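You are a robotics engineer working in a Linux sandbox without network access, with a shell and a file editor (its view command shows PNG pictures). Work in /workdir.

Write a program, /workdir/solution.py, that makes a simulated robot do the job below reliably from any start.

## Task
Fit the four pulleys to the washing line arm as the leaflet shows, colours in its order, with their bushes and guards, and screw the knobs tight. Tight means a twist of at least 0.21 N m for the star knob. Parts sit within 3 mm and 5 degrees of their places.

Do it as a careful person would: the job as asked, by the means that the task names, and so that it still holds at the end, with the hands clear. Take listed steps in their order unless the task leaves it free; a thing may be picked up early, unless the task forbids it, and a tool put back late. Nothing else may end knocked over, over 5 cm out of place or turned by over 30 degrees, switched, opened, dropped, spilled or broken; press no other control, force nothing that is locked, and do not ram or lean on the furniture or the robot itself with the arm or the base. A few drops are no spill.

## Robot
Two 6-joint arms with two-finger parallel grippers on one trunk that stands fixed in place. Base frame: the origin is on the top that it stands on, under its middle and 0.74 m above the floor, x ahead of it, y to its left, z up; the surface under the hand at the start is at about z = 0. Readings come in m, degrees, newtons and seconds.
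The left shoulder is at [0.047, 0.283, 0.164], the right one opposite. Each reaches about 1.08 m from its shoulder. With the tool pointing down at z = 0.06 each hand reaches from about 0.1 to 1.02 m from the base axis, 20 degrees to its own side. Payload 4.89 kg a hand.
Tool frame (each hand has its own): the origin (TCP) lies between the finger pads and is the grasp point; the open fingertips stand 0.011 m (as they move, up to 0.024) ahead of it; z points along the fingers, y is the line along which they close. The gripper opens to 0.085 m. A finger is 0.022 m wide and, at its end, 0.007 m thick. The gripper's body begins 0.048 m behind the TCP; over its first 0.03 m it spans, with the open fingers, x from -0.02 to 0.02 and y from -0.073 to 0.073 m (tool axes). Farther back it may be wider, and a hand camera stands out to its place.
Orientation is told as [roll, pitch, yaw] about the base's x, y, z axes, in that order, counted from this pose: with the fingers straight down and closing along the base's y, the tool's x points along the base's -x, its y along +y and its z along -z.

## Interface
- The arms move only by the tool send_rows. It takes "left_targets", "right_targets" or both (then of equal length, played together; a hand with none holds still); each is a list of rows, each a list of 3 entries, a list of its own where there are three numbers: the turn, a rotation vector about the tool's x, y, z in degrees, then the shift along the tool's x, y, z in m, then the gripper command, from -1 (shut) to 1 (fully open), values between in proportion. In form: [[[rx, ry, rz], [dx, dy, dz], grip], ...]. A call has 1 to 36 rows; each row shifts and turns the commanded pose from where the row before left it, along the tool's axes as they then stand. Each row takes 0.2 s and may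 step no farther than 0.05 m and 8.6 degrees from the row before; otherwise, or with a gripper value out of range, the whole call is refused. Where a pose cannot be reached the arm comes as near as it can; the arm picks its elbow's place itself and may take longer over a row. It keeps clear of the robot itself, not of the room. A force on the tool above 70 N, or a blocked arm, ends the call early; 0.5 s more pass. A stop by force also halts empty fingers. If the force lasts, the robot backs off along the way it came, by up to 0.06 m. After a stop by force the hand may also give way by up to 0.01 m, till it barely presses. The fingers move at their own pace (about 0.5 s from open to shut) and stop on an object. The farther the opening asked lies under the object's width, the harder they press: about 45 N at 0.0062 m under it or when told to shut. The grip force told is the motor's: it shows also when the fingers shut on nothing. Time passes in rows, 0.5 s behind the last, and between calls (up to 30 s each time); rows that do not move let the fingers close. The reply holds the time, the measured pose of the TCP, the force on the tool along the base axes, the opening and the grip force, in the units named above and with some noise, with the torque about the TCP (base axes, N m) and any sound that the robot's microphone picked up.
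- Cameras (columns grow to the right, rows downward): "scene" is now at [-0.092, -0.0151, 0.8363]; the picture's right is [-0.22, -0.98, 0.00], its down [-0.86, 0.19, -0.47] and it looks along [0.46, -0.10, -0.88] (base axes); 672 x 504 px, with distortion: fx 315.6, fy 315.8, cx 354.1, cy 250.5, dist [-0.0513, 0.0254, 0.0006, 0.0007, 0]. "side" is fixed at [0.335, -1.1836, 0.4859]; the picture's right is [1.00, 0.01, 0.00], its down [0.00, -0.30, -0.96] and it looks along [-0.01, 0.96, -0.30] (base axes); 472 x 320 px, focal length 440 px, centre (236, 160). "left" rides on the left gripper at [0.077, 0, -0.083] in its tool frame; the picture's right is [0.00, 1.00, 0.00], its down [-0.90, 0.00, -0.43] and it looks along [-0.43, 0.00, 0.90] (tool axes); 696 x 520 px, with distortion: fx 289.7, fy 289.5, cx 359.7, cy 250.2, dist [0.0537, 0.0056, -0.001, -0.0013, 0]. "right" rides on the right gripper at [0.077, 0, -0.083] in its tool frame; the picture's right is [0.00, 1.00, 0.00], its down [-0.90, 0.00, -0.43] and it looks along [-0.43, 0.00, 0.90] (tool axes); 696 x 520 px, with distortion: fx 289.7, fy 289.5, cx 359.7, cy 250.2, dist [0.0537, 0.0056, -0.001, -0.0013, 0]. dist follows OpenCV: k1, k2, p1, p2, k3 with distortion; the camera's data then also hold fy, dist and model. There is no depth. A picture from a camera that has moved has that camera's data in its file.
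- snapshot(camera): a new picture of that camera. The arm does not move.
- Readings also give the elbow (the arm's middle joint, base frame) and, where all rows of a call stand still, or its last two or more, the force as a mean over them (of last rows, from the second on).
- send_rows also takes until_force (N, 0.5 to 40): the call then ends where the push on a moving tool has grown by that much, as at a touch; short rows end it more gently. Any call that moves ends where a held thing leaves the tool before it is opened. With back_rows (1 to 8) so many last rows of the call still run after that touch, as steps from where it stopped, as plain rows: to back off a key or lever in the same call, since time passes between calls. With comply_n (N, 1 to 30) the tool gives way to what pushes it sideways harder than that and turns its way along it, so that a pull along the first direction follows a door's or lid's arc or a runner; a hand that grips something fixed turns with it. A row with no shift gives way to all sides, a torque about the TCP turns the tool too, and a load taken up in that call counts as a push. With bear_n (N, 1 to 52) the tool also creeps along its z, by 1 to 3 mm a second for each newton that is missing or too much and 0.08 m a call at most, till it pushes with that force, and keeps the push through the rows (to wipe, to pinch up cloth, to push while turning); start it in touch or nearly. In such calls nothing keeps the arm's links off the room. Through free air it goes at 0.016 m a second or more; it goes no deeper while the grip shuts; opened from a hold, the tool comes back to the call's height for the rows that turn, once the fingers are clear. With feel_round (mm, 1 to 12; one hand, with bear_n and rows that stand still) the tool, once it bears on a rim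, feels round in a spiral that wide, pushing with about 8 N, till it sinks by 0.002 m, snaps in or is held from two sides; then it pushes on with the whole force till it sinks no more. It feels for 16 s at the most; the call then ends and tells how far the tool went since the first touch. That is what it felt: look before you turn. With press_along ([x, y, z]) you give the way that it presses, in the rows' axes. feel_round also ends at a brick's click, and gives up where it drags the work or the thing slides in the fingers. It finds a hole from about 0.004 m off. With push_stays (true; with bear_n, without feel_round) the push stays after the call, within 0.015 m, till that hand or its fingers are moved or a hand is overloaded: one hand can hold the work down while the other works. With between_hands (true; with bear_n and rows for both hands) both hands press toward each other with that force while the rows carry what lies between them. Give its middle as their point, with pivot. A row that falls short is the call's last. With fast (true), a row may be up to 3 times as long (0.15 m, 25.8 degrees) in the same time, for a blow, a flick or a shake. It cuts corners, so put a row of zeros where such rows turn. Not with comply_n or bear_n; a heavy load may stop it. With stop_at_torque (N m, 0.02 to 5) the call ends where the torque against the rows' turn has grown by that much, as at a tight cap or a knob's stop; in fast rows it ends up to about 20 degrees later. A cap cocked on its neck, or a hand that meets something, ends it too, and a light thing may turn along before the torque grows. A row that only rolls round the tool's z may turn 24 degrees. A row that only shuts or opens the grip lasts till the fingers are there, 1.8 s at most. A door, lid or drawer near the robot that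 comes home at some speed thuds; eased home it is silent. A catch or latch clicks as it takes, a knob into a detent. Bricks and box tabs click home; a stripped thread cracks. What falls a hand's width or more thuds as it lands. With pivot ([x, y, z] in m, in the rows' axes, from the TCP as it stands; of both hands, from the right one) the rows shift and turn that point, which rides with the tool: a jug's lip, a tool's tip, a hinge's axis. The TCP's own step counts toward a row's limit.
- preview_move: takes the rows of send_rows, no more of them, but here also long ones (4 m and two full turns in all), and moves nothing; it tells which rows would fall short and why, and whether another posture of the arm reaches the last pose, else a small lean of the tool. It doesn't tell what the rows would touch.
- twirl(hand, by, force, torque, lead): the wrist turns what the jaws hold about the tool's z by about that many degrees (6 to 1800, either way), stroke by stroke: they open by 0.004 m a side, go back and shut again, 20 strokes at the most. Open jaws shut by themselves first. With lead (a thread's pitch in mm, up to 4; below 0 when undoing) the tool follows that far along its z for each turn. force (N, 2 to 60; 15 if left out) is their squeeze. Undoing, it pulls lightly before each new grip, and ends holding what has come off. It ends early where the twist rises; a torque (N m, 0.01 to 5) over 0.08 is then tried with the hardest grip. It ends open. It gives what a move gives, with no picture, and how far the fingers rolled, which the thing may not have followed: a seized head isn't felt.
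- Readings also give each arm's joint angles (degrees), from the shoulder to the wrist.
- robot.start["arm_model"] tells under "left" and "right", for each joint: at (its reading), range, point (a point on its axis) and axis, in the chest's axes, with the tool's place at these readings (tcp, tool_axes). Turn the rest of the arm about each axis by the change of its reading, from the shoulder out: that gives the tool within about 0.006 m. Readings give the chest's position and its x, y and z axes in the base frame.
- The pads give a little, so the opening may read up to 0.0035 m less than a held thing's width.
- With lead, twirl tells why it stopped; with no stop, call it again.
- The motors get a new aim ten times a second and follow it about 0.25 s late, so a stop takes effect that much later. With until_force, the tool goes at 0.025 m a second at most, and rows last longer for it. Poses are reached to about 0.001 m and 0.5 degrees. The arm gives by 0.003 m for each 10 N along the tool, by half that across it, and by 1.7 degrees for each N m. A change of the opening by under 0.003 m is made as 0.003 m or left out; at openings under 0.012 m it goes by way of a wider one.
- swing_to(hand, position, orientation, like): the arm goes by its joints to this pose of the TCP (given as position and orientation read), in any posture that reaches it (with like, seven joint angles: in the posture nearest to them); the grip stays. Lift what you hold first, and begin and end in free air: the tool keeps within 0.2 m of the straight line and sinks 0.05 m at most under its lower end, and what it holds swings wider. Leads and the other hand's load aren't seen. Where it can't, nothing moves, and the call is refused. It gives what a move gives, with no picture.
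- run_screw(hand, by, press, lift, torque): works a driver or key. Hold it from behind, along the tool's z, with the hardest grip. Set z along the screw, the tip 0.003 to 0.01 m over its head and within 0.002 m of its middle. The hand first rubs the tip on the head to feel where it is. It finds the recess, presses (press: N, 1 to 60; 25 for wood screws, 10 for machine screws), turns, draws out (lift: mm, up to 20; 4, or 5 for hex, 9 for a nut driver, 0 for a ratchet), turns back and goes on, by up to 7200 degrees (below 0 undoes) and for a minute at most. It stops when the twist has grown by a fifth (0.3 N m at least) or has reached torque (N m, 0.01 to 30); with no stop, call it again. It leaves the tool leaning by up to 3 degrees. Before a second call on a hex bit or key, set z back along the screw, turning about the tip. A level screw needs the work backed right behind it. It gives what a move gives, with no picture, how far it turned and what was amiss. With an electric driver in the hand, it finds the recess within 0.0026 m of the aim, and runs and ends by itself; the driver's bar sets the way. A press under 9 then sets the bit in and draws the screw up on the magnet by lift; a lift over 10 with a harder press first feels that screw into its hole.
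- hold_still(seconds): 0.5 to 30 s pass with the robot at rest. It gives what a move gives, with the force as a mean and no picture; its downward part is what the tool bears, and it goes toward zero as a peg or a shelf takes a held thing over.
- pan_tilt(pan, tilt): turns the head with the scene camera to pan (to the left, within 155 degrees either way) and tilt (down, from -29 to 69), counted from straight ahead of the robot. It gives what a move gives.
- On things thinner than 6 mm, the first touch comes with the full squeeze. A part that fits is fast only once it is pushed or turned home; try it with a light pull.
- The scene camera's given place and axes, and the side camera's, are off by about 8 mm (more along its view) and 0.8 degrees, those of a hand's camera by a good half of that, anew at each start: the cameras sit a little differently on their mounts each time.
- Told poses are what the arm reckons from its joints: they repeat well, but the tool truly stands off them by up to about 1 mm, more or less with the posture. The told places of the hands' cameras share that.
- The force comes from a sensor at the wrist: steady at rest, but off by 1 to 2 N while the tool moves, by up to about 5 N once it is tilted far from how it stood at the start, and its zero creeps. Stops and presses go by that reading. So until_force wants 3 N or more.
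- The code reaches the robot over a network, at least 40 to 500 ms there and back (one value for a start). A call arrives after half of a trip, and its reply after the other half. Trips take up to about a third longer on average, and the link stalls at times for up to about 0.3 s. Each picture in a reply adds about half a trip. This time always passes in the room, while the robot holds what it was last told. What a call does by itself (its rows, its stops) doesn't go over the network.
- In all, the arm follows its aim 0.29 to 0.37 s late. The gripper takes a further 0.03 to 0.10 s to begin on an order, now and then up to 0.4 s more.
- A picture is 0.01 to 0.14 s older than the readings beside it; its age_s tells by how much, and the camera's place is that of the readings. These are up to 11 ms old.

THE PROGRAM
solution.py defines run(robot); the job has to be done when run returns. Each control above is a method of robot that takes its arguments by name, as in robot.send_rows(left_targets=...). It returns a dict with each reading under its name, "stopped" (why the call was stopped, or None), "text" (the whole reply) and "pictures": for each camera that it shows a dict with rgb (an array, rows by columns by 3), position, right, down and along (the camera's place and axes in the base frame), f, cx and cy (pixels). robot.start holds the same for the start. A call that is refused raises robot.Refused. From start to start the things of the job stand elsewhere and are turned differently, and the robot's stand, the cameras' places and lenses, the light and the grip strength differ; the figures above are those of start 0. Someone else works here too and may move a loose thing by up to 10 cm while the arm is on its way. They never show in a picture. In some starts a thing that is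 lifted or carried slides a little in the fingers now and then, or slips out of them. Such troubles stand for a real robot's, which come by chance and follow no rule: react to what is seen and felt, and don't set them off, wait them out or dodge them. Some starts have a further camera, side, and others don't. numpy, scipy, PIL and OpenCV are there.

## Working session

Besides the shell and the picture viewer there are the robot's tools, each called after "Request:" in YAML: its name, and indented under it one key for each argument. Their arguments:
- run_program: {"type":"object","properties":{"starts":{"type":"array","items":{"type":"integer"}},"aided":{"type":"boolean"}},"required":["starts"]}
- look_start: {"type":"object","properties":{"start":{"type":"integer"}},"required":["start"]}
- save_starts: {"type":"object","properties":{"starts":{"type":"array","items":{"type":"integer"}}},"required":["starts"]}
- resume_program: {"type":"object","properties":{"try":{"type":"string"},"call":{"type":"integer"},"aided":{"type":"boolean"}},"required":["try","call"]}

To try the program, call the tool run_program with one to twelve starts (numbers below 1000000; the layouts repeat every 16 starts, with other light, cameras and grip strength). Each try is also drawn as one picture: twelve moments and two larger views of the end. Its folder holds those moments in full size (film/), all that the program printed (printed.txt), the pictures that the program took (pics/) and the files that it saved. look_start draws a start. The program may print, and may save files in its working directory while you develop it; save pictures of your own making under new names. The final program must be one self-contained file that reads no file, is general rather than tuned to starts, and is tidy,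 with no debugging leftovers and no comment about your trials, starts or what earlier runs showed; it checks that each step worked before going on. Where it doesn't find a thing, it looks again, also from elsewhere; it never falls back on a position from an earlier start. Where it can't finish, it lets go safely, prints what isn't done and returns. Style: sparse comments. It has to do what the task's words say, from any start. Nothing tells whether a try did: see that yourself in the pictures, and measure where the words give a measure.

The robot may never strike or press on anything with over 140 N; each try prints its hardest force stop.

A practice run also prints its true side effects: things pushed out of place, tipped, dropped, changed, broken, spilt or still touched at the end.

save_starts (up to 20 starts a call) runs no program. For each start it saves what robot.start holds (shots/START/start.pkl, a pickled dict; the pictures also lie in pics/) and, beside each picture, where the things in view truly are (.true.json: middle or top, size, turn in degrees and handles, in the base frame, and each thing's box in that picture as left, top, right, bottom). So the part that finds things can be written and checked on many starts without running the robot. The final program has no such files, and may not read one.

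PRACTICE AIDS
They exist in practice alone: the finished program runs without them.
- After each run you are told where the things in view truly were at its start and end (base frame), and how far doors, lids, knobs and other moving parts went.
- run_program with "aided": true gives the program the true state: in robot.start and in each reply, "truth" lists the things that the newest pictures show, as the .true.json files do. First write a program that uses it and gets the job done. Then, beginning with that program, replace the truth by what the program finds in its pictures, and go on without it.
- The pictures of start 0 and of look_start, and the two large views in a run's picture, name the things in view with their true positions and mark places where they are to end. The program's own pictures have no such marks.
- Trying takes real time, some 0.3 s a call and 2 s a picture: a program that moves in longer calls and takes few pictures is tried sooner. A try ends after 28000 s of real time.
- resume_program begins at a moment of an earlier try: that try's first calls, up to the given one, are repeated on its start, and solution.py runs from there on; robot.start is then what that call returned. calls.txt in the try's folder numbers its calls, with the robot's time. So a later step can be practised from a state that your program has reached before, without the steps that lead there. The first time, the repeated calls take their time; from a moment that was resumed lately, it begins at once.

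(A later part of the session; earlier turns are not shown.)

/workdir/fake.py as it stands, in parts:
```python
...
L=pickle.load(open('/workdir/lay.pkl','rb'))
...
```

```bash
cd /workdir && cat src/b2_measure.py
```

```text
def leaflet_point(leaflet, right, up):
    """A point on the sheet, counted from the middle of its lower edge."""
    back = heading(leaflet[1])
    slope = back * np.sin(LEAFLET_LEAN) + UP * np.cos(LEAFLET_LEAN)
    return at(leaflet[0], 0.01) + np.multiply.outer(right, np.cross(back, UP)) + np.multiply.outer(up, slope)


def read_colours(view, leaflet):
    """The colours of the row of pulleys drawn in step 3, from the wall plate on."""
    res = 0.0005
    img, shown = view.sample(leaflet_point(leaflet, *np.meshgrid(np.arange(-0.04, 0.14, res), np.arange(0.14, 0.235, res))))
    if shown.mean() < 0.3:
        return None
    t = tones(cv2.GaussianBlur(img, (0, 0), 1.5))
    _, rg, gb = np.moveaxis(t - np.median(t[shown], axis=0), -1, 0)
    inks = {"red": (rg > 0.3) & (gb < 0.25), "green": (rg < -0.2) & (gb > -0.1),
            "blue": (gb < -0.18) & (rg < -0.05), "yellow": (gb > 0.35) & (abs(rg - 0.15) < 0.25)}
    blobs = []
    for name, ink in inks.items():
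        wide = cv2.morphologyEx((ink & shown).astype(np.uint8), cv2.MORPH_CLOSE, np.ones((5, 5), np.uint8))
        wide = cv2.morphologyEx(wide, cv2.MORPH_OPEN, np.ones((7, 13), np.uint8))  # drops the arrows
        blobs.append([(*(c * res), name) for c in cv2.connectedComponentsWithStats(wide)[3][1:]])
    best, order = 0.004, None
    for row in map(sorted, itertools.product(*blobs)):
        steps = np.diff([b[:2] for b in row], axis=0)
        uneven = abs(steps - steps.mean(0)).max()
        if 0.012 < steps[:, 0].mean() < 0.027 and abs(steps[:, 1].mean()) < 0.008 and uneven < best:
            best, order = uneven, [b[2] for b in row]
    return order


# ---------------------------------------------------------------- measuring

SURE_FIT = 0.4


def grain_matches(views, centre, res, search):
    """Rays to the same bits of wood grain in pairs of views."""
    half, shape = 15, (int(0.44 / res), int(0.6 / res))
    corner = centre - res * np.array(shape) / 2
    grain, usable = [], []
    for view in views:
        img, shown = view.plan(corner, shape, 0.0, res)
        t = tones(cv2.GaussianBlur(img, (0, 0), 0.8))
        wood = (materials(t, wood_tone(t, shown))["wood"] & shown).astype(np.float32)
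        grain.append(t[..., 0] - cv2.GaussianBlur(t[..., 0], (0, 0), 3))
        usable.append(cv2.blur(wood, (2 * half + 11,) * 2) > 0.995)
    edge, matches = half + search, []
    for a, b in itertools.combinations(range(len(views)), 2):
        rows = []
        both = (usable[a] & usable[b])[edge:-edge:half + 5, edge:-edge:half + 5]
        for i, j in edge + (half + 5) * np.argwhere(both):
            m = cv2.matchTemplate(grain[b][i - edge:i + edge + 1, j - edge:j + edge + 1],
                                  grain[a][i - half:i + half + 1, j - half:j + half + 1], cv2.TM_CCOEFF_NORMED)
            k, l = np.unravel_index(m.argmax(), m.shape)
            if m[k, l] > 0.5 and 0 < min(k, l) and max(k, l) < 2 * search:
                cuts = np.array([m[k - 1:k + 2, l], m[k, l - 1:l + 2]])
                moved = np.array([k, l]) - search + vertex(*cuts.T)
                sharp = np.maximum(cuts @ [-1, 2, -1], 1e-6)
                rows.append([i, j, i + moved[0], j + moved[1], *np.sqrt(sharp / sharp.max())])
        if rows:
            rows = np.array(rows)
            spots = [np.c_[corner + res * rows[:, c:c + 2], np.zeros(len(rows))] for c in (0, 2)]
            matches.append((views[a], views[a].rays(views[a].project(spots[0])),
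                            views[b], views[b].rays(views[b].project(spots[1])), rows[:, 4:]))
    return matches


def calibrate(views, centre):
    """How a hand camera truly sits on its mount, or None."""
    def misfit(mount):
        for view in views:
            view.remount(mount)
        gaps = [((a.land(ra, 0) - b.land(rb, 0))[:, :2] * weight).ravel() for a, ra, b, rb, weight in matches]
        return np.concatenate(gaps + [0.03 * mount]) * 1000

    mount = np.zeros(6)
    for view in views:
        view.remount(mount)
    for res, search, scales in ((0.0012, 24, (5, 1)), (0.0008, 5, (0.5, 0.2))):
        matches = grain_matches(views, centre, res, search)
        if len(matches) < len(views):
            return None
        for scale in scales:
            mount = least_squares(misfit, mount, loss="cauchy", f_scale=scale, x_scale=0.005).x
    left = abs(misfit(mount))
    return mount if len(left) > 200 and np.median(left) < 0.35 else None


def stud_map(view, corner, shape, res):
    """For each place, how much the picture looks as if a stud stood there."""
    i, j = np.indices(shape)
    across = np.dstack([view.p[1] - corner[1] - res * j, corner[0] + res * i - view.p[0]])
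    far = np.linalg.norm(across, axis=2) + 1e-9
    across /= far[..., None]
    sides = np.zeros((2,) + shape)
    for band in np.linspace(BAR_TOP + 0.002, STUD_TOP - 0.004, 12).reshape(3, 4):
        plans = [view.plan(corner, shape, z, res) for z in band]
        mean = cv2.GaussianBlur(np.mean([np.log(img + 12) for img, _ in plans], axis=0), (0, 0), 0.8)
        gx, gy = np.gradient(mean, axis=(0, 1))
        edge = np.linalg.norm(gx * across[..., :1] + gy * across[..., 1:], axis=2)
        other = np.linalg.norm(gy * across[..., :1] - gx * across[..., 1:], axis=2)
        edge = (edge ** 2 / (edge ** 2 + 9 * other ** 2 + 0.03 ** 2) * np.all([s for _, s in plans], axis=0)).astype(np.float32)
        for side, r in zip(sides, (-STUD_RADIUS / res, STUD_RADIUS / res)):
            side += cv2.remap(edge, (j + r * across[..., 1]).astype(np.float32),
                              (i + r * across[..., 0]).astype(np.float32), cv2.INTER_LINEAR) / 3
    return sides.min(0) * (far > 0.04)


def stud_bearing(view, xy):
    """The direction across the line of sight, and how far along it the stud lies from xy."""
    across = np.cross(UP, unit(at(xy, 0) - at(view.p, 0)))
    u, z = np.linspace(-0.007, 0.007, 71), np.linspace(BAR_TOP + 0.003, STUD_TOP - 0.005, 60)
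    img, shown = view.sample(at(xy, 0) + u[None, :, None] * across + z[:, None, None] * UP)
    if not shown.all() or not 0.04 < apart(view.p, xy) < 0.2:
        return None
    smooth = cv2.GaussianBlur(np.log(img + 12), (0, 0), sigmaX=1, sigmaY=3)
    edge = np.sqrt(np.linalg.norm(np.gradient(smooth, axis=1), axis=2)).mean(0)
    peaks = [first + edge[first:first + 17].argmax() for first in (8, 46)]
    low, high = [u[k] + (u[1] - u[0]) * np.clip(vertex(*edge[k - 1:k + 2]), -1, 1) for k in peaks]
    return (across[:2], (low + high) / 2) if abs(high - low - 2 * STUD_RADIUS) < 0.0009 else None


def find_studs(views, centre, angle):
    """The places of the four studs near a rough place and angle of the bar, or None."""
    res = 0.0006
    half = abs(heading(angle + np.pi / 2)[:2]) * (STUD_STEPS[0] + 0.012) + 0.045
    corner, shape = centre - half, tuple((2 * half / res).astype(int))
    votes = cv2.dilate(sum(stud_map(v, corner, shape, res) for v in views).astype(np.float32), np.ones((3, 3), np.uint8))
    best, studs = 0.0, None
    for turn in angle + np.radians(np.arange(-5, 5.1, 0.25)):
        row = np.outer(STUD_STEPS, heading(turn + np.pi / 2)[:2])
        total = sum(np.sqrt(cv2.warpAffine(votes, np.array([[1, 0, -d[1]], [0, 1, -d[0]]]), shape[::-1])) for d in row / res)
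        if total.max() > best:
            best, studs = total.max(), corner + res * np.array(np.unravel_index(total.argmax(), shape)) + row
    if studs is None:
        return None
    for stud in list(studs) * 2:
        seen = [b for b in (stud_bearing(v, stud) for v in views) if b]
        if len(seen) < 2 or np.linalg.svd(np.array([b[0] for b in seen]))[1][1] < 0.35:
            return None
        across, off = map(np.array, zip(*seen))
        stud += least_squares(lambda d: across @ d - 1000 * off, [0, 0], loss="soft_l1", f_scale=0.1).x / 1000
    spacing = np.linalg.norm(np.diff(studs, axis=0), axis=1)
    straight = abs(np.diff(studs, 2, axis=0)).max() < 0.002
    return studs if straight and abs(spacing - STUD_PITCH).max() < 0.0015 else None


def plate_first(views, studs):
    """The studs in order from the wall plate."""
    def plate_share(row):
        out = at(unit(row[0] - row[-1]), 0)
        side, z = np.meshgrid(np.r_[-0.038:-0.025:6j, 0.025:0.038:6j], np.linspace(0.03, 0.07, 12))
        points = at(row[0], 0) + 0.078 * out + side[..., None] * np.cross(UP, out) + z[..., None] * UP
        pale = []
        for view in views:
            img, shown = view.sample(points)
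            pale.extend(materials(tones(img), wood_in(view))["guard"][shown])
        return np.mean(pale) if pale else 0.5

    return max((studs, studs[::-1]), key=plate_share)


class RingFit:
    """Scores poses of a round part by the edges that a picture shows along its rings."""

    def __init__(self, view, shape):
        self.view, self.shape = view, shape
        gv, gu = np.gradient(cv2.GaussianBlur(np.sqrt(view.rgb), (0, 0), 0.9), axis=(0, 1))
        uu, vv, uv = (gu * gu).sum(2), (gv * gv).sum(2), (gu * gv).sum(2)
        power = uu + vv + 1e-9
        self.field = np.dstack([uu - vv, 2 * uv]) / (power + 0.3 * np.sqrt(power))[..., None]

    def rings(self, feet, axis):
        """Scores by ring and by place of the part's foot."""
        feet = np.atleast_2d(feet)
        e1 = unit(np.cross(axis, [0.53, 0.85, 0.01]))
        turn = heading(np.linspace(0, 2 * np.pi, 48, endpoint=False))
        circle = turn[:, :1] * e1 + turn[:, 1:2] * np.cross(axis, e1)
        scores = []
        for radius, height in self.shape.rings:
            uv = self.view.project(feet[:, None] + height * axis + radius * circle)
            du, dv = np.moveaxis(np.roll(uv, 1, 1) - np.roll(uv, -1, 1), -1, 0)
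            f = [map_coordinates(self.field[..., c], [uv[..., 1], uv[..., 0]], order=1) for c in (0, 1)]
            scores.append(((f[0] * (dv * dv - du * du) - 2 * f[1] * du * dv) / (du * du + dv * dv + 1e-12)).mean(1))
        return np.array(scores)

    def score(self, feet, axis=UP):
        return self.rings(feet, axis).mean(0)

    def stands(self, foot):
        rings = self.rings(foot, UP)
        return rings.mean() > SURE_FIT and rings[1:].min() > 0.6 * SURE_FIT

    def slide(self, foot, reach, axis=UP):
        """The best place at the same height within reach, and its score."""
        for span, n in ((reach, int(reach / 0.0005)), (0.0005, 5)):
            x, y = np.mgrid[-n:n + 1, -n:n + 1].reshape(2, -1) * span / n
            feet = foot + np.c_[x, y, 0 * x]
            scores = self.score(feet, axis)
            foot = feet[scores.argmax()]
        return foot, float(scores.max())

    def rise(self, xy, lowest, highest):
        """The best place on a stud between two heights, and the score of its outer ring."""
        across = np.cross(UP, unit(at(xy, 0) - at(self.view.p, 0)))
        feet = np.array([at(xy, z) + d * across for z in np.arange(lowest, highest, 0.0003) for d in np.linspace(-0.0015, 0.0015, 11)])
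        rings = self.rings(feet, UP)
        best = (rings.mean(0) + rings[-1]).argmax()
        return feet[best], float(rings[-1, best])

    def swing(self, foot, R):
        """Foot, swing (degrees) and score of a part between fingers with axes R, held as it was taken or not."""
        def axis(angle):
            return R @ (np.sin(np.radians(angle)), 0, -np.cos(np.radians(angle)))

        def slid(angle, shifts):
            feet = foot + self.shape.height * 0.7 * (axis(0) - axis(angle)) + shifts @ R.T
            found, score = self.slide(feet[self.score(feet, axis(angle)).argmax()], 0.0005, axis(angle))
            return found, angle, score - 0.04 * (angle != 0)

        steady, score = self.slide(foot, 0.0015, axis(0))
        grid = np.mgrid[-0.008:0.008:33j, -0.0012:0.0012:7j, -0.003:0.014:18j]
        straight = slid(0, grid.reshape(3, -1).T)
        level = grid[:, :, 3].reshape(3, -1).T + (straight[0] - foot) @ R * (0, 1, 0)
        swung = [slid(angle, level) for angle in range(-28, 29, 4) if angle]
        return max([(steady, 0, score + 0.06), straight] + swung, key=lambda fit: fit[2])


class Silhouette:
    """Scores poses of a part near a point by the patch that its colours cover in a picture."""

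    def __init__(self, view, name, middle):
        self.shape, self.eye = SHAPES[name], view.p - middle
        self.res = (self.shape.radius + 0.024) / 50
        across = unit(np.cross(self.eye, view.R[:, 1]))
        self.plane = np.array([across, np.cross(unit(self.eye), across)])
        points = middle + self.res * np.dstack(np.mgrid[-50:51, -50:51]) @ self.plane
        self.rays = points - view.p
        img, shown = view.sample(points)
        masks = materials(tones(img), wood_in(view))
        self.signs = [np.where(shown, 2 * closed(masks[m], 0.004 / self.res) - 1, 0).astype(np.float32)
                      for m in (name, "bush" if self.shape is KNOB else name)]  # a knob's collar is brass

    def cover(self, axis):
        """For each drum of the part, the rays that meet it first."""
        h, dh = self.eye @ axis, self.rays @ axis + 1e-12
        q, dq = self.eye - h * axis, self.rays - dh[..., None] * axis
        pace = (dq * dq).sum(-1) + 1e-12
        nearest = -(dq @ q) / pace
        entries = []
        for radius, *ends in self.shape.drums:
            half = np.sqrt(np.maximum((radius ** 2 - q @ q) / pace + nearest ** 2, 0))
            a, b = [(end - self.shape.height / 2 - h) / dh for end in ends]
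            enter, leave = np.maximum(nearest - half, np.minimum(a, b)), np.minimum(nearest + half, np.maximum(a, b))
            entries.append(np.where(enter < leave, enter, np.inf))
        return [(entry == np.min(entries, axis=0)) & (entry < np.inf) for entry in entries]

    def scores(self, ways, shifts):
        """Scores by direction of the axis and by shift of the middle."""
        seen = (shifts @ self.plane.T) / (1 - shifts @ self.eye / (self.eye @ self.eye))[:, None]
        i, j = (50 + seen.T[:, None] / self.res).astype(np.float32)
        maps = (sum(cv2.filter2D(sign, -1, patch.astype(np.float32), borderType=cv2.BORDER_CONSTANT)
                    for sign, patch in zip(self.signs, self.cover(axis))) for axis in ways)
        return np.array([cv2.remap(m, j, i, cv2.INTER_CUBIC)[0] for m in maps]) * (self.res / self.shape.radius) ** 2 / np.pi


def find_attitude(views, part):
    """Foot, axis and score of a part that may lie any way up, on the table or on something else."""
    shape, middle, axis = part.shape, at(part.xy, 0.012), UP
    for reach, raised, count, spread in ((0.02, 0.016, 200, 180), (0.004, 0, 3000, 24)):
        z = np.linspace(-1, 1, count)[:, None]
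        ways = np.sqrt(1 - z * z) * heading(2.39996 * np.arange(count)) + z * UP
        ways = ways[ways @ axis >= np.cos(np.radians(spread))]
        shifts = reach * np.mgrid[-1:1:21j, -1:1:21j, -1:1:21j].reshape(3, -1).T + raised * UP
        scores = np.mean([Silhouette(view, part.name, middle).scores(ways, shifts) for view in views], axis=0)
        lift = middle[2] + shifts[:, 2] - np.array([[shape.rest(w) + shape.height / 2 * w[2]] for w in ways])
        likely = 0.005 * ways[:, 2:] - 20 * (abs(lift.clip(None, 0.004)) - 0.001).clip(0)
        way, shift = np.unravel_index((scores + likely).argmax(), scores.shape)
        middle, axis = middle + shifts[shift], ways[way]
    fits = [RingFit(view, shape) for view in views]

    def rings(foot, axis):
        return np.mean([fit.rings(fit.slide(foot, 0.002, axis)[0], axis) for fit in fits], axis=0)[1:].min()

    foot, score = middle - shape.height / 2 * axis, scores[way, shift]
    level = at(middle, lift[way, shift] if lift[way, shift] > 0.004 else 0)
    if axis[2] > 0.5 and rings(level, UP) > SURE_FIT:
        return level, UP, score
    if shape is GUARD and axis[2] > 0.5 and rings(foot, axis) < 0.5 * SURE_FIT:  # the same outline, but no boss on top
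        return foot + shape.drums[0][2] * axis, -axis, score
    return (level, UP, score) if axis[2] > 0.985 else (foot, axis, score)


def lobe_angle(view, foot):
    """The direction of one of a knob's six lobes, in degrees."""
    away = np.arctan2(foot[1] - view.p[1], foot[0] - view.p[0])
    angles = away + np.radians(np.arange(-90, 90, 2.0))
    img, _ = view.sample(foot + 0.0175 * UP + np.linspace(0.0138, 0.016, 6)[:, None, None] * heading(angles))
    dark = -tones(img)[..., 0].mean(0)
    return np.degrees(np.angle(np.sum((dark - dark.mean()) * np.exp(6j * angles)))) / 6
```

```bash
cd /workdir && cat src/c_hand.py src/d_room.py; cat dev.py ed.py fake.py ld.py
```

```text
# ---------------------------------------------------------------- moving

FULL_OPEN, FINGER_HALF = 0.085, 0.011
CAMERA_AT = np.array([0.077, 0.0, -0.083])
FAST, SLOW, CREEP = 0.045, 0.012, 0.003  # metres a row


def axes(angles):
    return Rot.from_euler("xyz", angles, degrees=True).as_matrix() @ np.diag([-1.0, 1.0, -1.0])


def pose(p, yaw=0.0, pitch=0.0, roll=0.0):
    return np.array([p[0], p[1], p[2], roll, pitch, yaw], float)


def shifted(q, d):
    return np.r_[q[:3] + d, q[3:]]


def tip_reach(width):
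    """How far the fingertips stand ahead of the TCP at this opening."""
    return np.sqrt(0.05715 ** 2 - (width / 2 - 0.006) ** 2) - 0.033


class Load(NamedTuple):
    """A held part, with its foot and axis in the tool's frame."""
    name: str
    foot: np.ndarray
    axis: np.ndarray


class Hand:
    """One arm. A pose is (x, y, z, roll, pitch, yaw); a path is a list of (pose, step)."""

    def __init__(self, robot, name):
        self.robot, self.name = robot, name
        self.base = np.add(robot.start["arm_model"][name]["point"][0], robot.start["chest position"])
        self.side = np.sign(self.base[1])
        self.mount = np.zeros(6)
        self.studs = self.load = None
        self.opening = FULL_OPEN
        self.aim = np.r_[robot.start[name + "_position"], robot.start[name + "_orientation"]]
        self.read(robot.start)

    def read(self, reply, follow=False):
        self.reply = reply
        self.now = np.r_[reply[self.name + "_position"], reply[self.name + "_orientation"]]
        joints = reply[self.name + "_joint angles"]
        self.now[5] += 360 * np.round((self.side * (joints[6] - joints[0]) - self.now[5]) / 360)
        self.width = reply[self.name + "_grip_width"]
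        off = abs(self.now - self.aim)
        arrived = not reply["stopped"] and off[:3].max() < 0.008 and off[3:].max() < 2.5
        if follow or not arrived:
            self.aim = np.r_[self.now[:3], (self.now if follow or off[3:].max() > 1 else self.aim)[3:]]
        return arrived

    def rows(self, path, turn):
        rows, poses, last = [], [], self.aim
        grip = float(np.clip(2 * self.opening / FULL_OPEN - 1, -1, 1))
        for goal, step in path:
            change = goal - last
            n = int(np.ceil(max(1, np.linalg.norm(change[:3]) / step, abs(change[3:]).sum() / turn)))
            for q in np.linspace(last, goal, n + 1)[1:]:
                R = axes(last[3:])
                spin = Rot.from_matrix(R.T @ axes(q[3:])).as_rotvec(degrees=True)
                rows.append([spin.tolist(), (R.T @ (q[:3] - last[:3])).tolist(), grip])
                poses.append(q)
                last = q
        return rows, poses

    def move(self, path, opening=None, settle=0, turn=8.0, **options):
        """Plays the path; tells whether the tool got to its end."""
        if opening is not None:
            self.opening = opening
        end = path[-1][0] if path else self.aim
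        rows, poses = self.rows(list(path) + [(end, FAST)] * settle, turn)
        for i in range(0, len(rows), 36):
            reply = self.robot.send_rows(**{self.name + "_targets": rows[i:i + 36]}, **options)
            self.aim = poses[i:i + 36][-1].copy()
            if not self.read(reply, follow="bear_n" in options):
                return False
        return True

    def grip(self, opening):
        self.move([], opening, settle=1)
        return self.width

    def release(self, gap):
        self.load = None
        self.grip(min(self.width + gap, FULL_OPEN))

    def roll(self, yaw, opening, lead=0.0, **options):
        """Sets the fingers, then rolls the upright tool to this yaw along a thread of this lead."""
        end = shifted(np.r_[self.aim[:5], yaw], lead * (yaw - self.aim[5]) / 360 * UP)
        return self.move([(self.aim, FAST), (end, FAST)], opening, turn=23.5, **options)

    def holds(self):
        return self.load is not None and self.width > 0.005

    def to_tool(self, point):
        return (point - self.now[:3]) @ axes(self.now[3:])

    def from_tool(self, point):
        return self.now[:3] + axes(self.now[3:]) @ point

    def look(self):
        pic = dict(self.robot.snapshot(camera=self.name)["pictures"][self.name])
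        pic["position"] = self.from_tool(CAMERA_AT)
        tcp, R, width = self.now[:3], axes(self.now[3:]), self.width

        def behind_fingers(eye, points):
            start, ray = (eye - tcp) @ R, (points - eye) @ R
            share = (0.013 - start[0]) / np.minimum(ray[..., 0], -1e-6)
            y, z = abs(start[1] + share * ray[..., 1]), start[2] + share * ray[..., 2]
            depth = tip_reach(width) + 0.004 - z
            gap = (y < 0.33 * width - 0.004) & (z > -0.03)
            return (share < 1) & (depth > 0) & (y < width / 2 + 0.014 + 0.8 * depth) & ~gap

        return View(pic, self.mount, behind_fingers)


# ---------------------------------------------------------------- keeping clear

UPPER_ARM, FOREARM, WRIST_OFFSET, WRIST_LINK, TOOL_LENGTH = 0.425, 0.392, 0.134, 0.1, 0.242
CARRY_HEIGHT, TRAVEL_MARGIN = 0.135, 0.015
HAND_BALLS = np.array([  # tool x, y, z and radius
    [0.086, -0.033, -0.104, 0.024], [0.086, 0.0, -0.104, 0.024], [0.086, 0.033, -0.104, 0.024],
    [0.055, 0.0, -0.12, 0.02], [-0.042, 0.0, -0.107, 0.024], [0.0, -0.045, -0.085, 0.026], [0.0, 0.0, -0.07, 0.024],
    [0.0, 0.045, -0.085, 0.026], [0.0, 0.0, -0.125, 0.044], [0.0, 0.0, -0.165, 0.044], [0.0, 0.0, -0.205, 0.046],
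    [0.0, 0.0, -0.255, 0.055]])
FINGER_BALLS = np.array([  # the same, counted from the inner edge of a fingertip
    [-0.007, 0.0035, -0.004, 0.005], [0.0, 0.0035, -0.004, 0.005], [0.007, 0.0035, -0.004, 0.005],
    [-0.005, 0.003, -0.015, 0.007], [0.005, 0.003, -0.015, 0.007], [0.0, 0.002, -0.03, 0.013], [0.0, 0.014, -0.055, 0.02]])
MOVING_BALLS = len(HAND_BALLS) + 2 * len(FINGER_BALLS) + 1


def arm_balls(base, poses, width):
    """The arm as balls (centres by pose, radii), and how far it keeps from its limits and from itself."""
    poses = np.atleast_2d(poses)
    R, side = axes(poses[:, 3:]), np.sign(base[1])
    finger = FINGER_BALLS + [0, width / 2, tip_reach(width), 0]
    tool = np.r_[finger, finger * [1, -1, 1, 1], HAND_BALLS]
    wrist = poses[:, :3] - TOOL_LENGTH * R[..., 2]
    dx, dy, _ = (wrist - base).T
    turn = np.arctan2(dy, dx) + side * np.arcsin(np.minimum(1, WRIST_OFFSET / np.hypot(dx, dy)))
    ahead, left = heading(turn), heading(turn + np.pi / 2)
    link = np.cross(R[..., 2], left)
    upright = np.linalg.norm(link, axis=1)
    link /= upright[:, None] + 1e-9
    inward = -side * WRIST_OFFSET * left
    end = wrist - WRIST_LINK * link - inward
    out, up = ((end - base) * ahead).sum(1), end[:, 2] - base[2]
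    span = np.hypot(out, up)
    fold = (UPPER_ARM ** 2 + span ** 2 - FOREARM ** 2) / (2 * UPPER_ARM * span)
    lift = (np.arctan2(up, out) + np.arccos(fold.clip(-1, 1)))[:, None]
    elbow = base + UPPER_ARM * (np.cos(lift) * ahead + np.sin(lift) * UP)
    links = np.concatenate([[end + inward], np.linspace(end, elbow, 6), np.linspace(elbow, base, 7) + inward])
    centres = np.concatenate([poses[:, None, :3] + tool[:, :3] @ R.swapaxes(1, 2), links.swapaxes(0, 1)], 1)
    radii = np.r_[tool[:, 3], 0.06, 0.06, [0.05] * 4, 0.08, 0.08, [0.06] * 5, 0.08]

    own = np.linalg.norm(centres[:, :MOVING_BALLS, None] - centres[:, None, -7:], axis=3)
    own = (own - radii[:MOVING_BALLS, None] - radii[-7:]).min((1, 2))
    rough = np.radians(poses[:, 5]) - turn
    roll = np.arctan2(-(link * R[..., 1]).sum(1), -(link * R[..., 0]).sum(1))
    roll += 2 * np.pi * np.round((rough - roll) / (2 * np.pi))
    slack = [own, span - 0.16, 0.79 - span, np.hypot(dx, dy) - 0.17, 0.2 * (upright - 0.4), 0.3 * (2.98 - abs(roll))]
    return centres, radii, np.min(slack, axis=0)


def duration(a, b):
    """Rows that it takes from one pose to another."""
    return max(np.linalg.norm((b - a)[:3]) / FAST, abs(b - a)[3:].sum() / 8)


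class Room:
    """What is known to stand on and round the table."""

    def __init__(self, hands):
        self.hands = hands
        self.studs = self.leaflet = None
        self.left_wall = 0.85
        self.loose = []
        self.stacks = [[] for _ in range(4)]

    def fixtures(self):
        """Upright cylinders (x, y, radius, top) and boxes (middle, half size, axes)."""
        posts = [(0, 0, 0.056, 0.04), (0, 0, 0.046, 0.09)]
        for hand in self.hands:
            posts += [(*hand.base[:2], 0.076, 0.05), (*hand.base[:2], 0.066, 0.24)]
        for stud, stack in zip(self.studs, self.stacks):
            posts += [(*stud, STUD_RADIUS, STUD_TOP)]
            posts += [(*stud, s.radius, s.seat + s.height) for s in map(SHAPES.get, stack)]
        out = at(unit(self.studs[0] - self.studs[-1]), 0)
        along = np.c_[out, np.cross(UP, out), UP]
        sheet = Rot.from_euler("yz", [LEAFLET_LEAN, self.leaflet[1]]).as_matrix()
        boxes = [((-0.025, 0, 0.102), (0.097, 0.027, 0.013), np.eye(3)),
                 ((-0.095, 0, 0.5), (0.022, 0.022, 0.4), Rot.from_euler("y", -0.2).as_matrix()),
                 (at(self.studs.mean(0), 0), (0.21, 0.017, BAR_TOP), along),
                 (at(self.studs[0], 0) + 0.079 * out, (0.003, 0.045, 0.081), along),
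                 (at(self.studs[0], 0) + 0.066 * out, (0.012, 0.003, 0.05), along),
                 (leaflet_point(self.leaflet, 0, LEAFLET_HEIGHT / 2) + 0.05 * sheet[:, 0],
                  (0.055, LEAFLET_WIDTH / 2 + 0.005, LEAFLET_HEIGHT / 2 + 0.005), sheet)]
        return posts, boxes

    def distance(self, points, hands=(), parts=()):
        """From each point to the nearest fixture, or to one of these arms or loose parts."""
        posts, boxes = self.fixtures()
        x, y, radius, top = np.array(posts + [(*p.xy, p.shape.radius + 0.001, p.top) for p in parts]).T
        side, above = np.hypot(points[..., :1] - x, points[..., 1:2] - y) - radius, points[..., 2:] - top
        gaps = [(np.hypot(side.clip(0), above.clip(0)) + np.maximum(side, above).clip(None, 0)).min(-1)]
        for middle, half, R in boxes:
            over = abs((points - middle) @ R) - half
            gaps.append(np.linalg.norm(over.clip(0), axis=-1) + over.max(-1).clip(None, 0))
        for hand in hands:
            centres, radii, _ = arm_balls(hand.base, hand.now, hand.width)
            gaps.append((np.linalg.norm(points[..., None, :] - centres[0, radii > 0.01], axis=-1) - radii[radii > 0.01]).min(-1))
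        return np.min(gaps + [self.left_wall - points[..., 1], self.leaflet[0][0] + 0.23 - points[..., 0]], axis=0)

    def clearance(self, hand, poses, width, but=None, laden=False):
        """For each pose, the least gap round the arm; the part named by but doesn't count."""
        centres, radii, slack = arm_balls(hand.base, poses, width)
        centres, radii = centres[:, :-2], radii[:-2]  # the shoulder sits on its base
        if laden:
            centres, radii = np.concatenate([centres, np.atleast_2d(poses)[:, None, :3]], 1), np.r_[radii, 0.034]
        others = [h for h in self.hands if h is not hand]
        gaps = self.distance(centres, others, [p for p in self.loose if p is not but]) - radii
        over_table = (centres[..., 2] - radii)[:, radii > 0.015]
        return np.min([slack, gaps.min(1), over_table.min(1)], axis=0)

    def shows(self, view, xy, over=0.0):
        """Whether nothing higher than over hides this spot of the table from the camera."""
        spots = at(xy, 0.01) + 0.012 * heading(np.arange(4) * np.pi / 2)
        sight = np.linspace(at(xy, 0.01), view.p, 80)
        arms = [h for h in self.hands if np.linalg.norm(h.now[:3] - view.p) > 0.15]
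        return view.sample(spots[None])[1].all() and self.distance(sight[(over < sight[:, 2]) & (sight[:, 2] < 0.7)], arms).min() > 0.002

    def route(self, hand, goal, laden=False):
        """Poses that lead the hand to the goal through free air, or None."""
        def gaps(poses):
            return self.clearance(hand, poses, max(hand.width, hand.opening), laden=laden)

        def free(a, b):
            return gaps(np.linspace(a, b, int(2 * duration(a, b)) + 2)).min() > margin

        start = hand.aim
        margin = min(TRAVEL_MARGIN, gaps([start, goal]).min() - 0.002)
        if free(start, goal):
            return [goal]
        random = np.random.default_rng(0)
        vias = start + (goal - start) * random.uniform(-0.3, 1.3, (120, 4)).clip(0, 1)[:, [0, 0, 1, 2, 2, 3]]
        vias[:, :3] += random.uniform((-0.15, -0.15, 0), (0.3, 0.15, 0.2), (120, 3)) * random.uniform(0.2, 1, (120, 1))
        vias = vias[gaps(vias) > margin]
        ways = itertools.product([v for v in vias if free(start, v)], [v for v in vias if free(v, goal)])
        for a, b in sorted(ways, key=lambda w: duration(start, w[0]) + duration(*w) + duration(w[1], goal))[:400]:
            if free(a, b):
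                return [a, b, goal]
        return None


import sys, pickle, time, traceback
class Spy:
    """development only: logs calls and keeps pictures"""
    def __init__(s, robot):
        s.r = robot; s.start = robot.start; s.Refused = robot.Refused; s.pics = []; s.n = 0; s.last = robot.start
    def __getattr__(s, name):
        def call(**kw):
            rep = getattr(s.r, name)(**kw)
            if name == 'preview_move':
                print('   prev', rep['text'][:200]); return rep
            s.n += 1
            if name == 'snapshot':
                c = kw['camera']; p = dict(rep['pictures'][c]); p['rgb'] = cv2.imencode('.png', p['rgb'])[1]
                s.pics.append(dict(cam=c, pic=p, truth=rep.get('truth'), n=s.n, last={k: v for k, v in s.last.items() if k not in ('pictures', 'truth', 'text')}))
                print('  #%d pic %d %s' % (s.n, len(s.pics) - 1, c)); return rep
            s.last = rep
            h = kw.get('hand') or ('left' if 'left_targets' in kw else 'right')
            extra = {k: v for k, v in rep.items() if not k.startswith(('left', 'right', 'chest', 'head', 'stopped ')) and k not in ('text', 't', 'truth', 'pictures') and v is not None}
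            if 'stopped' in extra: extra['stopped'] = extra['stopped'].split('; the comm')[0].replace('the force on the tool changed by as much as was asked', 'touch').replace('stopped in ', '').replace(' (%s hand)' % h, '')
            opts = {k: v for k, v in kw.items() if not k.endswith('targets') and k != 'hand'}
            print('  #%d %.0fs %s %s' % (s.n, rep['t'], name[:5], h[0]), opts or '', np.round(np.array(rep[h + '_position']) * 1000, 1).tolist(), rep[h + '_orientation'], 'F', rep[h + '_force'], 'Mz', rep[h + '_moment'][2], 'w%.1f' % (rep[h + '_grip_width'] * 1000), rep[h + '_grasp_force'], extra or '')
            return rep
        return call
def _fmt(v):
    if isinstance(v, Part): return '%s(%.0f,%.0f%s%s)' % (v.name, v.xy[0] * 1000, v.xy[1] * 1000, '|%.2f' % v.score if v.score < 1 else '', '' if v.standing and not v.foot[2] else ' z%.0f tilt %.0f' % (v.foot[2] * 1000, np.degrees(np.arccos(v.axis[2]))))
    if isinstance(v, Hand): return v.name
    if isinstance(v, Shape): return [k for k in SHAPES if SHAPES[k] is v][0]
    if isinstance(v, View): return 'view'
    if isinstance(v, np.ndarray):
        v = v.ravel().astype(float)
        if len(v) == 6: v = np.r_[v[:3] * 1000, v[3:]]
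        elif len(v) == 9: return 'R'
        else: v = v * 1000
        return '[' + ' '.join('%.1f' % x for x in v) + ']'
    if isinstance(v, (list, tuple)): return '(' + ', '.join(map(_fmt, v)) + ')'
    if isinstance(v, (float, np.floating)): return '%.4g' % v
    return str(v)
def _trace(cls, name, before=False):
    if not hasattr(cls, name): return
    f = getattr(cls, name)
    def g(self, *a, **k):
        if before: print('>', name, _fmt(a))
        r = f(self, *a, **k)
        if not before: print(' =', name, _fmt(r))
        if name == 'measure_studs': print(' = mount', _fmt(self.hand.mount * [1, 1, 1, 57.3, 57.3, 57.3]), _fmt(self.hand.studs))
        return r
    setattr(cls, name, g)
for _n in ('fit', 'put_down', 'slip_on', 'screw', 'measure_studs', 'recover', 'retake'): _trace(Job, _n, True)
for _n in ('choose', 'observe', 'take', 'examine'): _trace(Job, _n)
for _n in ('rise', 'swing'): _trace(RingFit, _n)
_fa = find_attitude
def find_attitude(views, part):
    r = _fa(views, part); print(' = attitude', part.name, len(views), _fmt(r[0]), 'tilt %.0f score %.2f' % (np.degrees(np.arccos(r[1][2])), r[2])); return r
_count = [0]
def _init(self, *a):
    _count[0] += 1
    if _count[0] > _MAX: raise RuntimeError('too many setbacks: %s' % (a,))
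    Exception.__init__(self, *a)
Setback.__init__ = _init
_MAX = 30
_run = run
def run(robot):
    out = sys.stdout; sys.stdout = open('log.txt', 'w', buffering=1); spy = Spy(robot); t = time.time()
    try:
        _run(spy)
        print('end %.0fs' % spy.last['t'], file=out)
        T = spy.snapshot(camera='scene').get('truth') or []
        print('z', [round(t['centre'][2] * 1000) for t in T], 'tilts', [t['tilt'] for t in T if t['tilt'] > 1], file=out)
    except Exception:
        traceback.print_exc(file=sys.stdout); print(traceback.format_exc()[-300:], file=out)
    finally:
        print('real %.0f cpu %.0f' % (time.time() - t, time.process_time()))
        pickle.dump(spy.pics, open('pics.pkl', 'wb')); sys.stdout.close(); sys.stdout = out
        print(''.join(l[:60].rstrip() + '\n' for l in open('log.txt') if l[0] not in ' >T')[-250:])
def sub(name,*pairs):
    import glob
    p=glob.glob(f'/workdir/src/{name}*.py')[0]; s=open(p).read()
    for a,b in zip(pairs[::2],pairs[1::2]):
        assert s.count(a)==1,(s.count(a),a)
        s=s.replace(a,b)
    open(p,'w').write(s)
from ld import *
L=pickle.load(open('/workdir/lay.pkl','rb'))
class FR:
    def __init__(s,st): s.start=st
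def room(s):
    st=shot(s); hands=[Hand(FR(st),n) for n in ('left','right')]; r=Room(hands); l=L[s]
    v=View(st['pictures']['scene']); seen=TableMap(v).parts()
    d=[np.array(c[:2])-p.xy for n,c in l['parts'] for p in seen if p.name==n and apart(c,p.xy)<0.04]; d=np.median(d,axis=0)
    r.studs=l['bar'][0]+d+np.outer([.135,.045,-.045,-.135],[0,1])-[0,0.012]; r.leaflet=(l['leaf'][0]+d,l['leaf'][1]); r.left_wall=max(l['edge']+d[1]+0.03,0.53)
    r.loose=[Part(n,np.array(c[:2]),1) for n,c in l['parts']]
    return st,r,d
import pickle,glob,cv2,numpy as np
from mont import mont
for f in sorted(glob.glob('/workdir/src/*.py')): exec(open(f).read())
def load(run):
    P=pickle.load(open(glob.glob(f'/workdir/runs/{run:03d}_*/pics.pkl')[0],'rb'))
    for p in P: p['pic']['rgb']=cv2.imdecode(p['pic']['rgb'],1)
    return P
def bgr(i): return np.ascontiguousarray(np.clip(i,0,255).astype(np.uint8)[:,:,::-1])
np.set_printoptions(suppress=True,linewidth=200,precision=3)
import json,time
def short(n): 
    a=n.split(); return a[0] if a[-1]=='pulley' else a[-1]
def truth(s):
    T={}
    for f in glob.glob(f'/workdir/shots/{s}/pics/*.true.json'):
        for t in json.load(open(f))['things']:
            if 'leaflet' not in t['name']: T[(short(t['name']),tuple(t['centre']))]=1
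    return list(T)
def shot(s): return pickle.load(open(f'/workdir/shots/{s}/start.pkl','rb'))
def load(run,s='*'):
    P=pickle.load(open(glob.glob(f'/workdir/runs/{run:03d}_start{s}/pics.pkl')[0],'rb'))
    return P
def mounts(run,s):
    import re
    M={}; last=None
    for l in open(f'/workdir/runs/{run:03d}_start{s}/log.txt'):
        if ' pic ' in l: last=l.split()[-1]
        if l.startswith(' = mount'): M[last]=np.array(re.findall(r'-?[\d.]+',l)[:6],float)/[1000,1000,1000,57.3,57.3,57.3]
    return M
class _H(Hand):
    def __init__(s): pass
def view(p,M={}):
    pic=dict(p['pic']); pic['rgb']=cv2.imdecode(pic['rgb'],1); c=p['cam']
    if c not in('left','right'): return View(pic)
    h=_H(); l=p['last']; h.name=c; h.now=np.r_[l[c+'_position'],l[c+'_orientation']]; h.width=l[c+'_grip_width']; h.mount=M.get(c,np.zeros(6))
    class R: snapshot=staticmethod(lambda camera:{'pictures':{camera:pic}})
    h.robot=R; v=h.look(); v.hand=h; return v
def crop(v,foot,shape=None,axis=UP,half=0.035,px=300):
    c=v.project(foot+0.01*axis); r=half*290/((foot-v.p)@v.R)[2]; k=px/(2*r)
    M=np.array([[k,0,px/2-k*c[0]],[0,k,px/2-k*c[1]]]); im=cv2.warpAffine(bgr(v.rgb),M,(px,px),flags=cv2.INTER_CUBIC)
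    if shape:
        e1=unit(np.cross(axis,[.53,.85,.01])); t=heading(np.linspace(0,2*np.pi,20,endpoint=False)); C=t[:,:1]*e1+t[:,1:2]*np.cross(axis,e1)
        for ring in shape.rings:
            for q in v.project(foot+ring[1]*axis+ring[0]*C)@M[:,:2].T+M[:,2]: cv2.circle(im,tuple(np.round(q).astype(int)),1,(255,0,255),-1)
    return im
def after(P,n): return next(p for p in P if p['n']>n)
def tr(p,word=''): return [(short(t['name']),t['centre'],t['yaw'],t['tilt']) for t in (p['truth'] or []) if word in t['name']]
```

```bash
cd /workdir && cat > t.py <<'E'
from fake import *
for s in range(16):
    l=L[s]; P=np.array([c[:2] for n,c in l['parts']]); b=l['bar'][0]
    print(s,len(P),'bar',b,'leaf',l['leaf'][0],'x',P[:,0].min().round(2),P[:,0].max().round(2),'y-bar',(P[:,1].min()-b[1]).round(2),(P[:,1].max()-b[1]).round(2),'x-bar',(P[:,0].min()-b[0]).round(2),(P[:,0].max()-b[0]).round(2))
E
python t.py; ls shots/5/pics; cat exp5.py
```

```text
0 16 bar [0.288 0.002] leaf [ 0.54  -0.082] x 0.11 0.58 y-bar -0.34 0.38 x-bar -0.18 0.29
1 16 bar [ 0.316 -0.102] leaf [ 0.568 -0.11 ] x 0.12 0.52 y-bar -0.39 0.36 x-bar -0.19 0.2
2 16 bar [0.244 0.042] leaf [0.48  0.062] x 0.07 0.45 y-bar -0.46 0.44 x-bar -0.17 0.2
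3 15 bar [ 0.292 -0.026] leaf [ 0.532 -0.01 ] x 0.16 0.55 y-bar -0.41 0.38 x-bar -0.13 0.26
4 16 bar [ 0.3   -0.114] leaf [ 0.532 -0.154] x 0.12 0.54 y-bar -0.37 0.35 x-bar -0.18 0.24
5 16 bar [ 0.3  -0.11] leaf [ 0.548 -0.226] x 0.12 0.48 y-bar -0.49 0.4 x-bar -0.18 0.18
6 16 bar [ 0.308 -0.01 ] leaf [ 0.564 -0.118] x 0.15 0.56 y-bar -0.42 0.34 x-bar -0.16 0.26
7 16 bar [ 0.288 -0.006] leaf [0.532 0.002] x 0.09 0.47 y-bar -0.48 0.42 x-bar -0.2 0.19
8 16 bar [0.312 0.09 ] leaf [0.564 0.138] x 0.11 0.58 y-bar -0.39 0.36 x-bar -0.21 0.26
9 16 bar [ 0.296 -0.11 ] leaf [ 0.54  -0.202] x 0.13 0.5 y-bar -0.43 0.36 x-bar -0.17 0.2
10 16 bar [ 0.296 -0.002] leaf [ 0.528 -0.106] x 0.1 0.49 y-bar -0.44 0.34 x-bar -0.2 0.19
11 16 bar [ 0.304 -0.122] leaf [ 0.56  -0.198] x 0.11 0.5 y-bar -0.5 0.39 x-bar -0.2 0.2
12 16 bar [0.312 0.098] leaf [0.572 0.126] x 0.1 0.49 y-bar -0.37 0.4 x-bar -0.21 0.17
13 16 bar [ 0.312 -0.11 ] leaf [ 0.56  -0.138] x 0.04 0.59 y-bar -0.41 0.4 x-bar -0.27 0.28
14 16 bar [0.3   0.006] leaf [0.54  0.014] x 0.09 0.5 y-bar -0.39 0.44 x-bar -0.21 0.2
15 16 bar [0.248 0.038] leaf [ 0.496 -0.034] x 0.11 0.48 y-bar -0.49 0.34 x-bar -0.14 0.23
000_left.json
000_left.png
000_left.true.json
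000_right.json
000_right.png
000_right.true.json
000_scene.json
000_scene.png
000_scene.true.json
000_side.json
000_side.png
000_side.true.json


def run(robot):
    global righting_pitch, _MAX
    _MAX = 14
    job = Job(robot); job.survey(); room = job.room
    rnd = np.random.default_rng(int(robot.start['pictures']['scene']['f'] * 1000))
    rp, choose, parts = righting_pitch, job.choose, TableMap.parts
    for name, target in (('bush', 180), (str(rnd.choice(COLOURS)), 90), ('guard', 0), ('knob', int(rnd.choice([90, 180, 180, 45])))):
        job.choose = choose
        righting_pitch = lambda axis: (rp(axis) + target + 180) % 360 - 180
        todo, others = -(-target // 90), None
        for attempt in range(5 * (todo > 0)):
            try:
                job.take(name, 1)
                if others is None:
                    others = [p.xy for p in room.loose]
                    job.choose = lambda parts, hands, stud: choose([p for p in parts if all(apart(p.xy, o) > 0.03 for o in others)] or parts, hands, stud)
                    if name == 'knob':
                        TableMap.parts = lambda s, b: [Part('knob', p.xy, p.score) if p.name == 'bush' and all(apart(p.xy, o) > 0.03 for o in others) else p for p in parts(s)]
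                job.put_down(); job.fallen.add(name); todo -= 1
                if not todo: break
            except Setback as e:
                print(e); job.recover()
        if target:
            print('DUMP', name, target, [t['tilt'] for t in robot.snapshot(camera=job.hand.name)['truth'] if name in t['name'] and t['tilt'] > 5])
        righting_pitch = rp
        print('FIT', name, job.fit(name, 1))
    job.stand_back()
```

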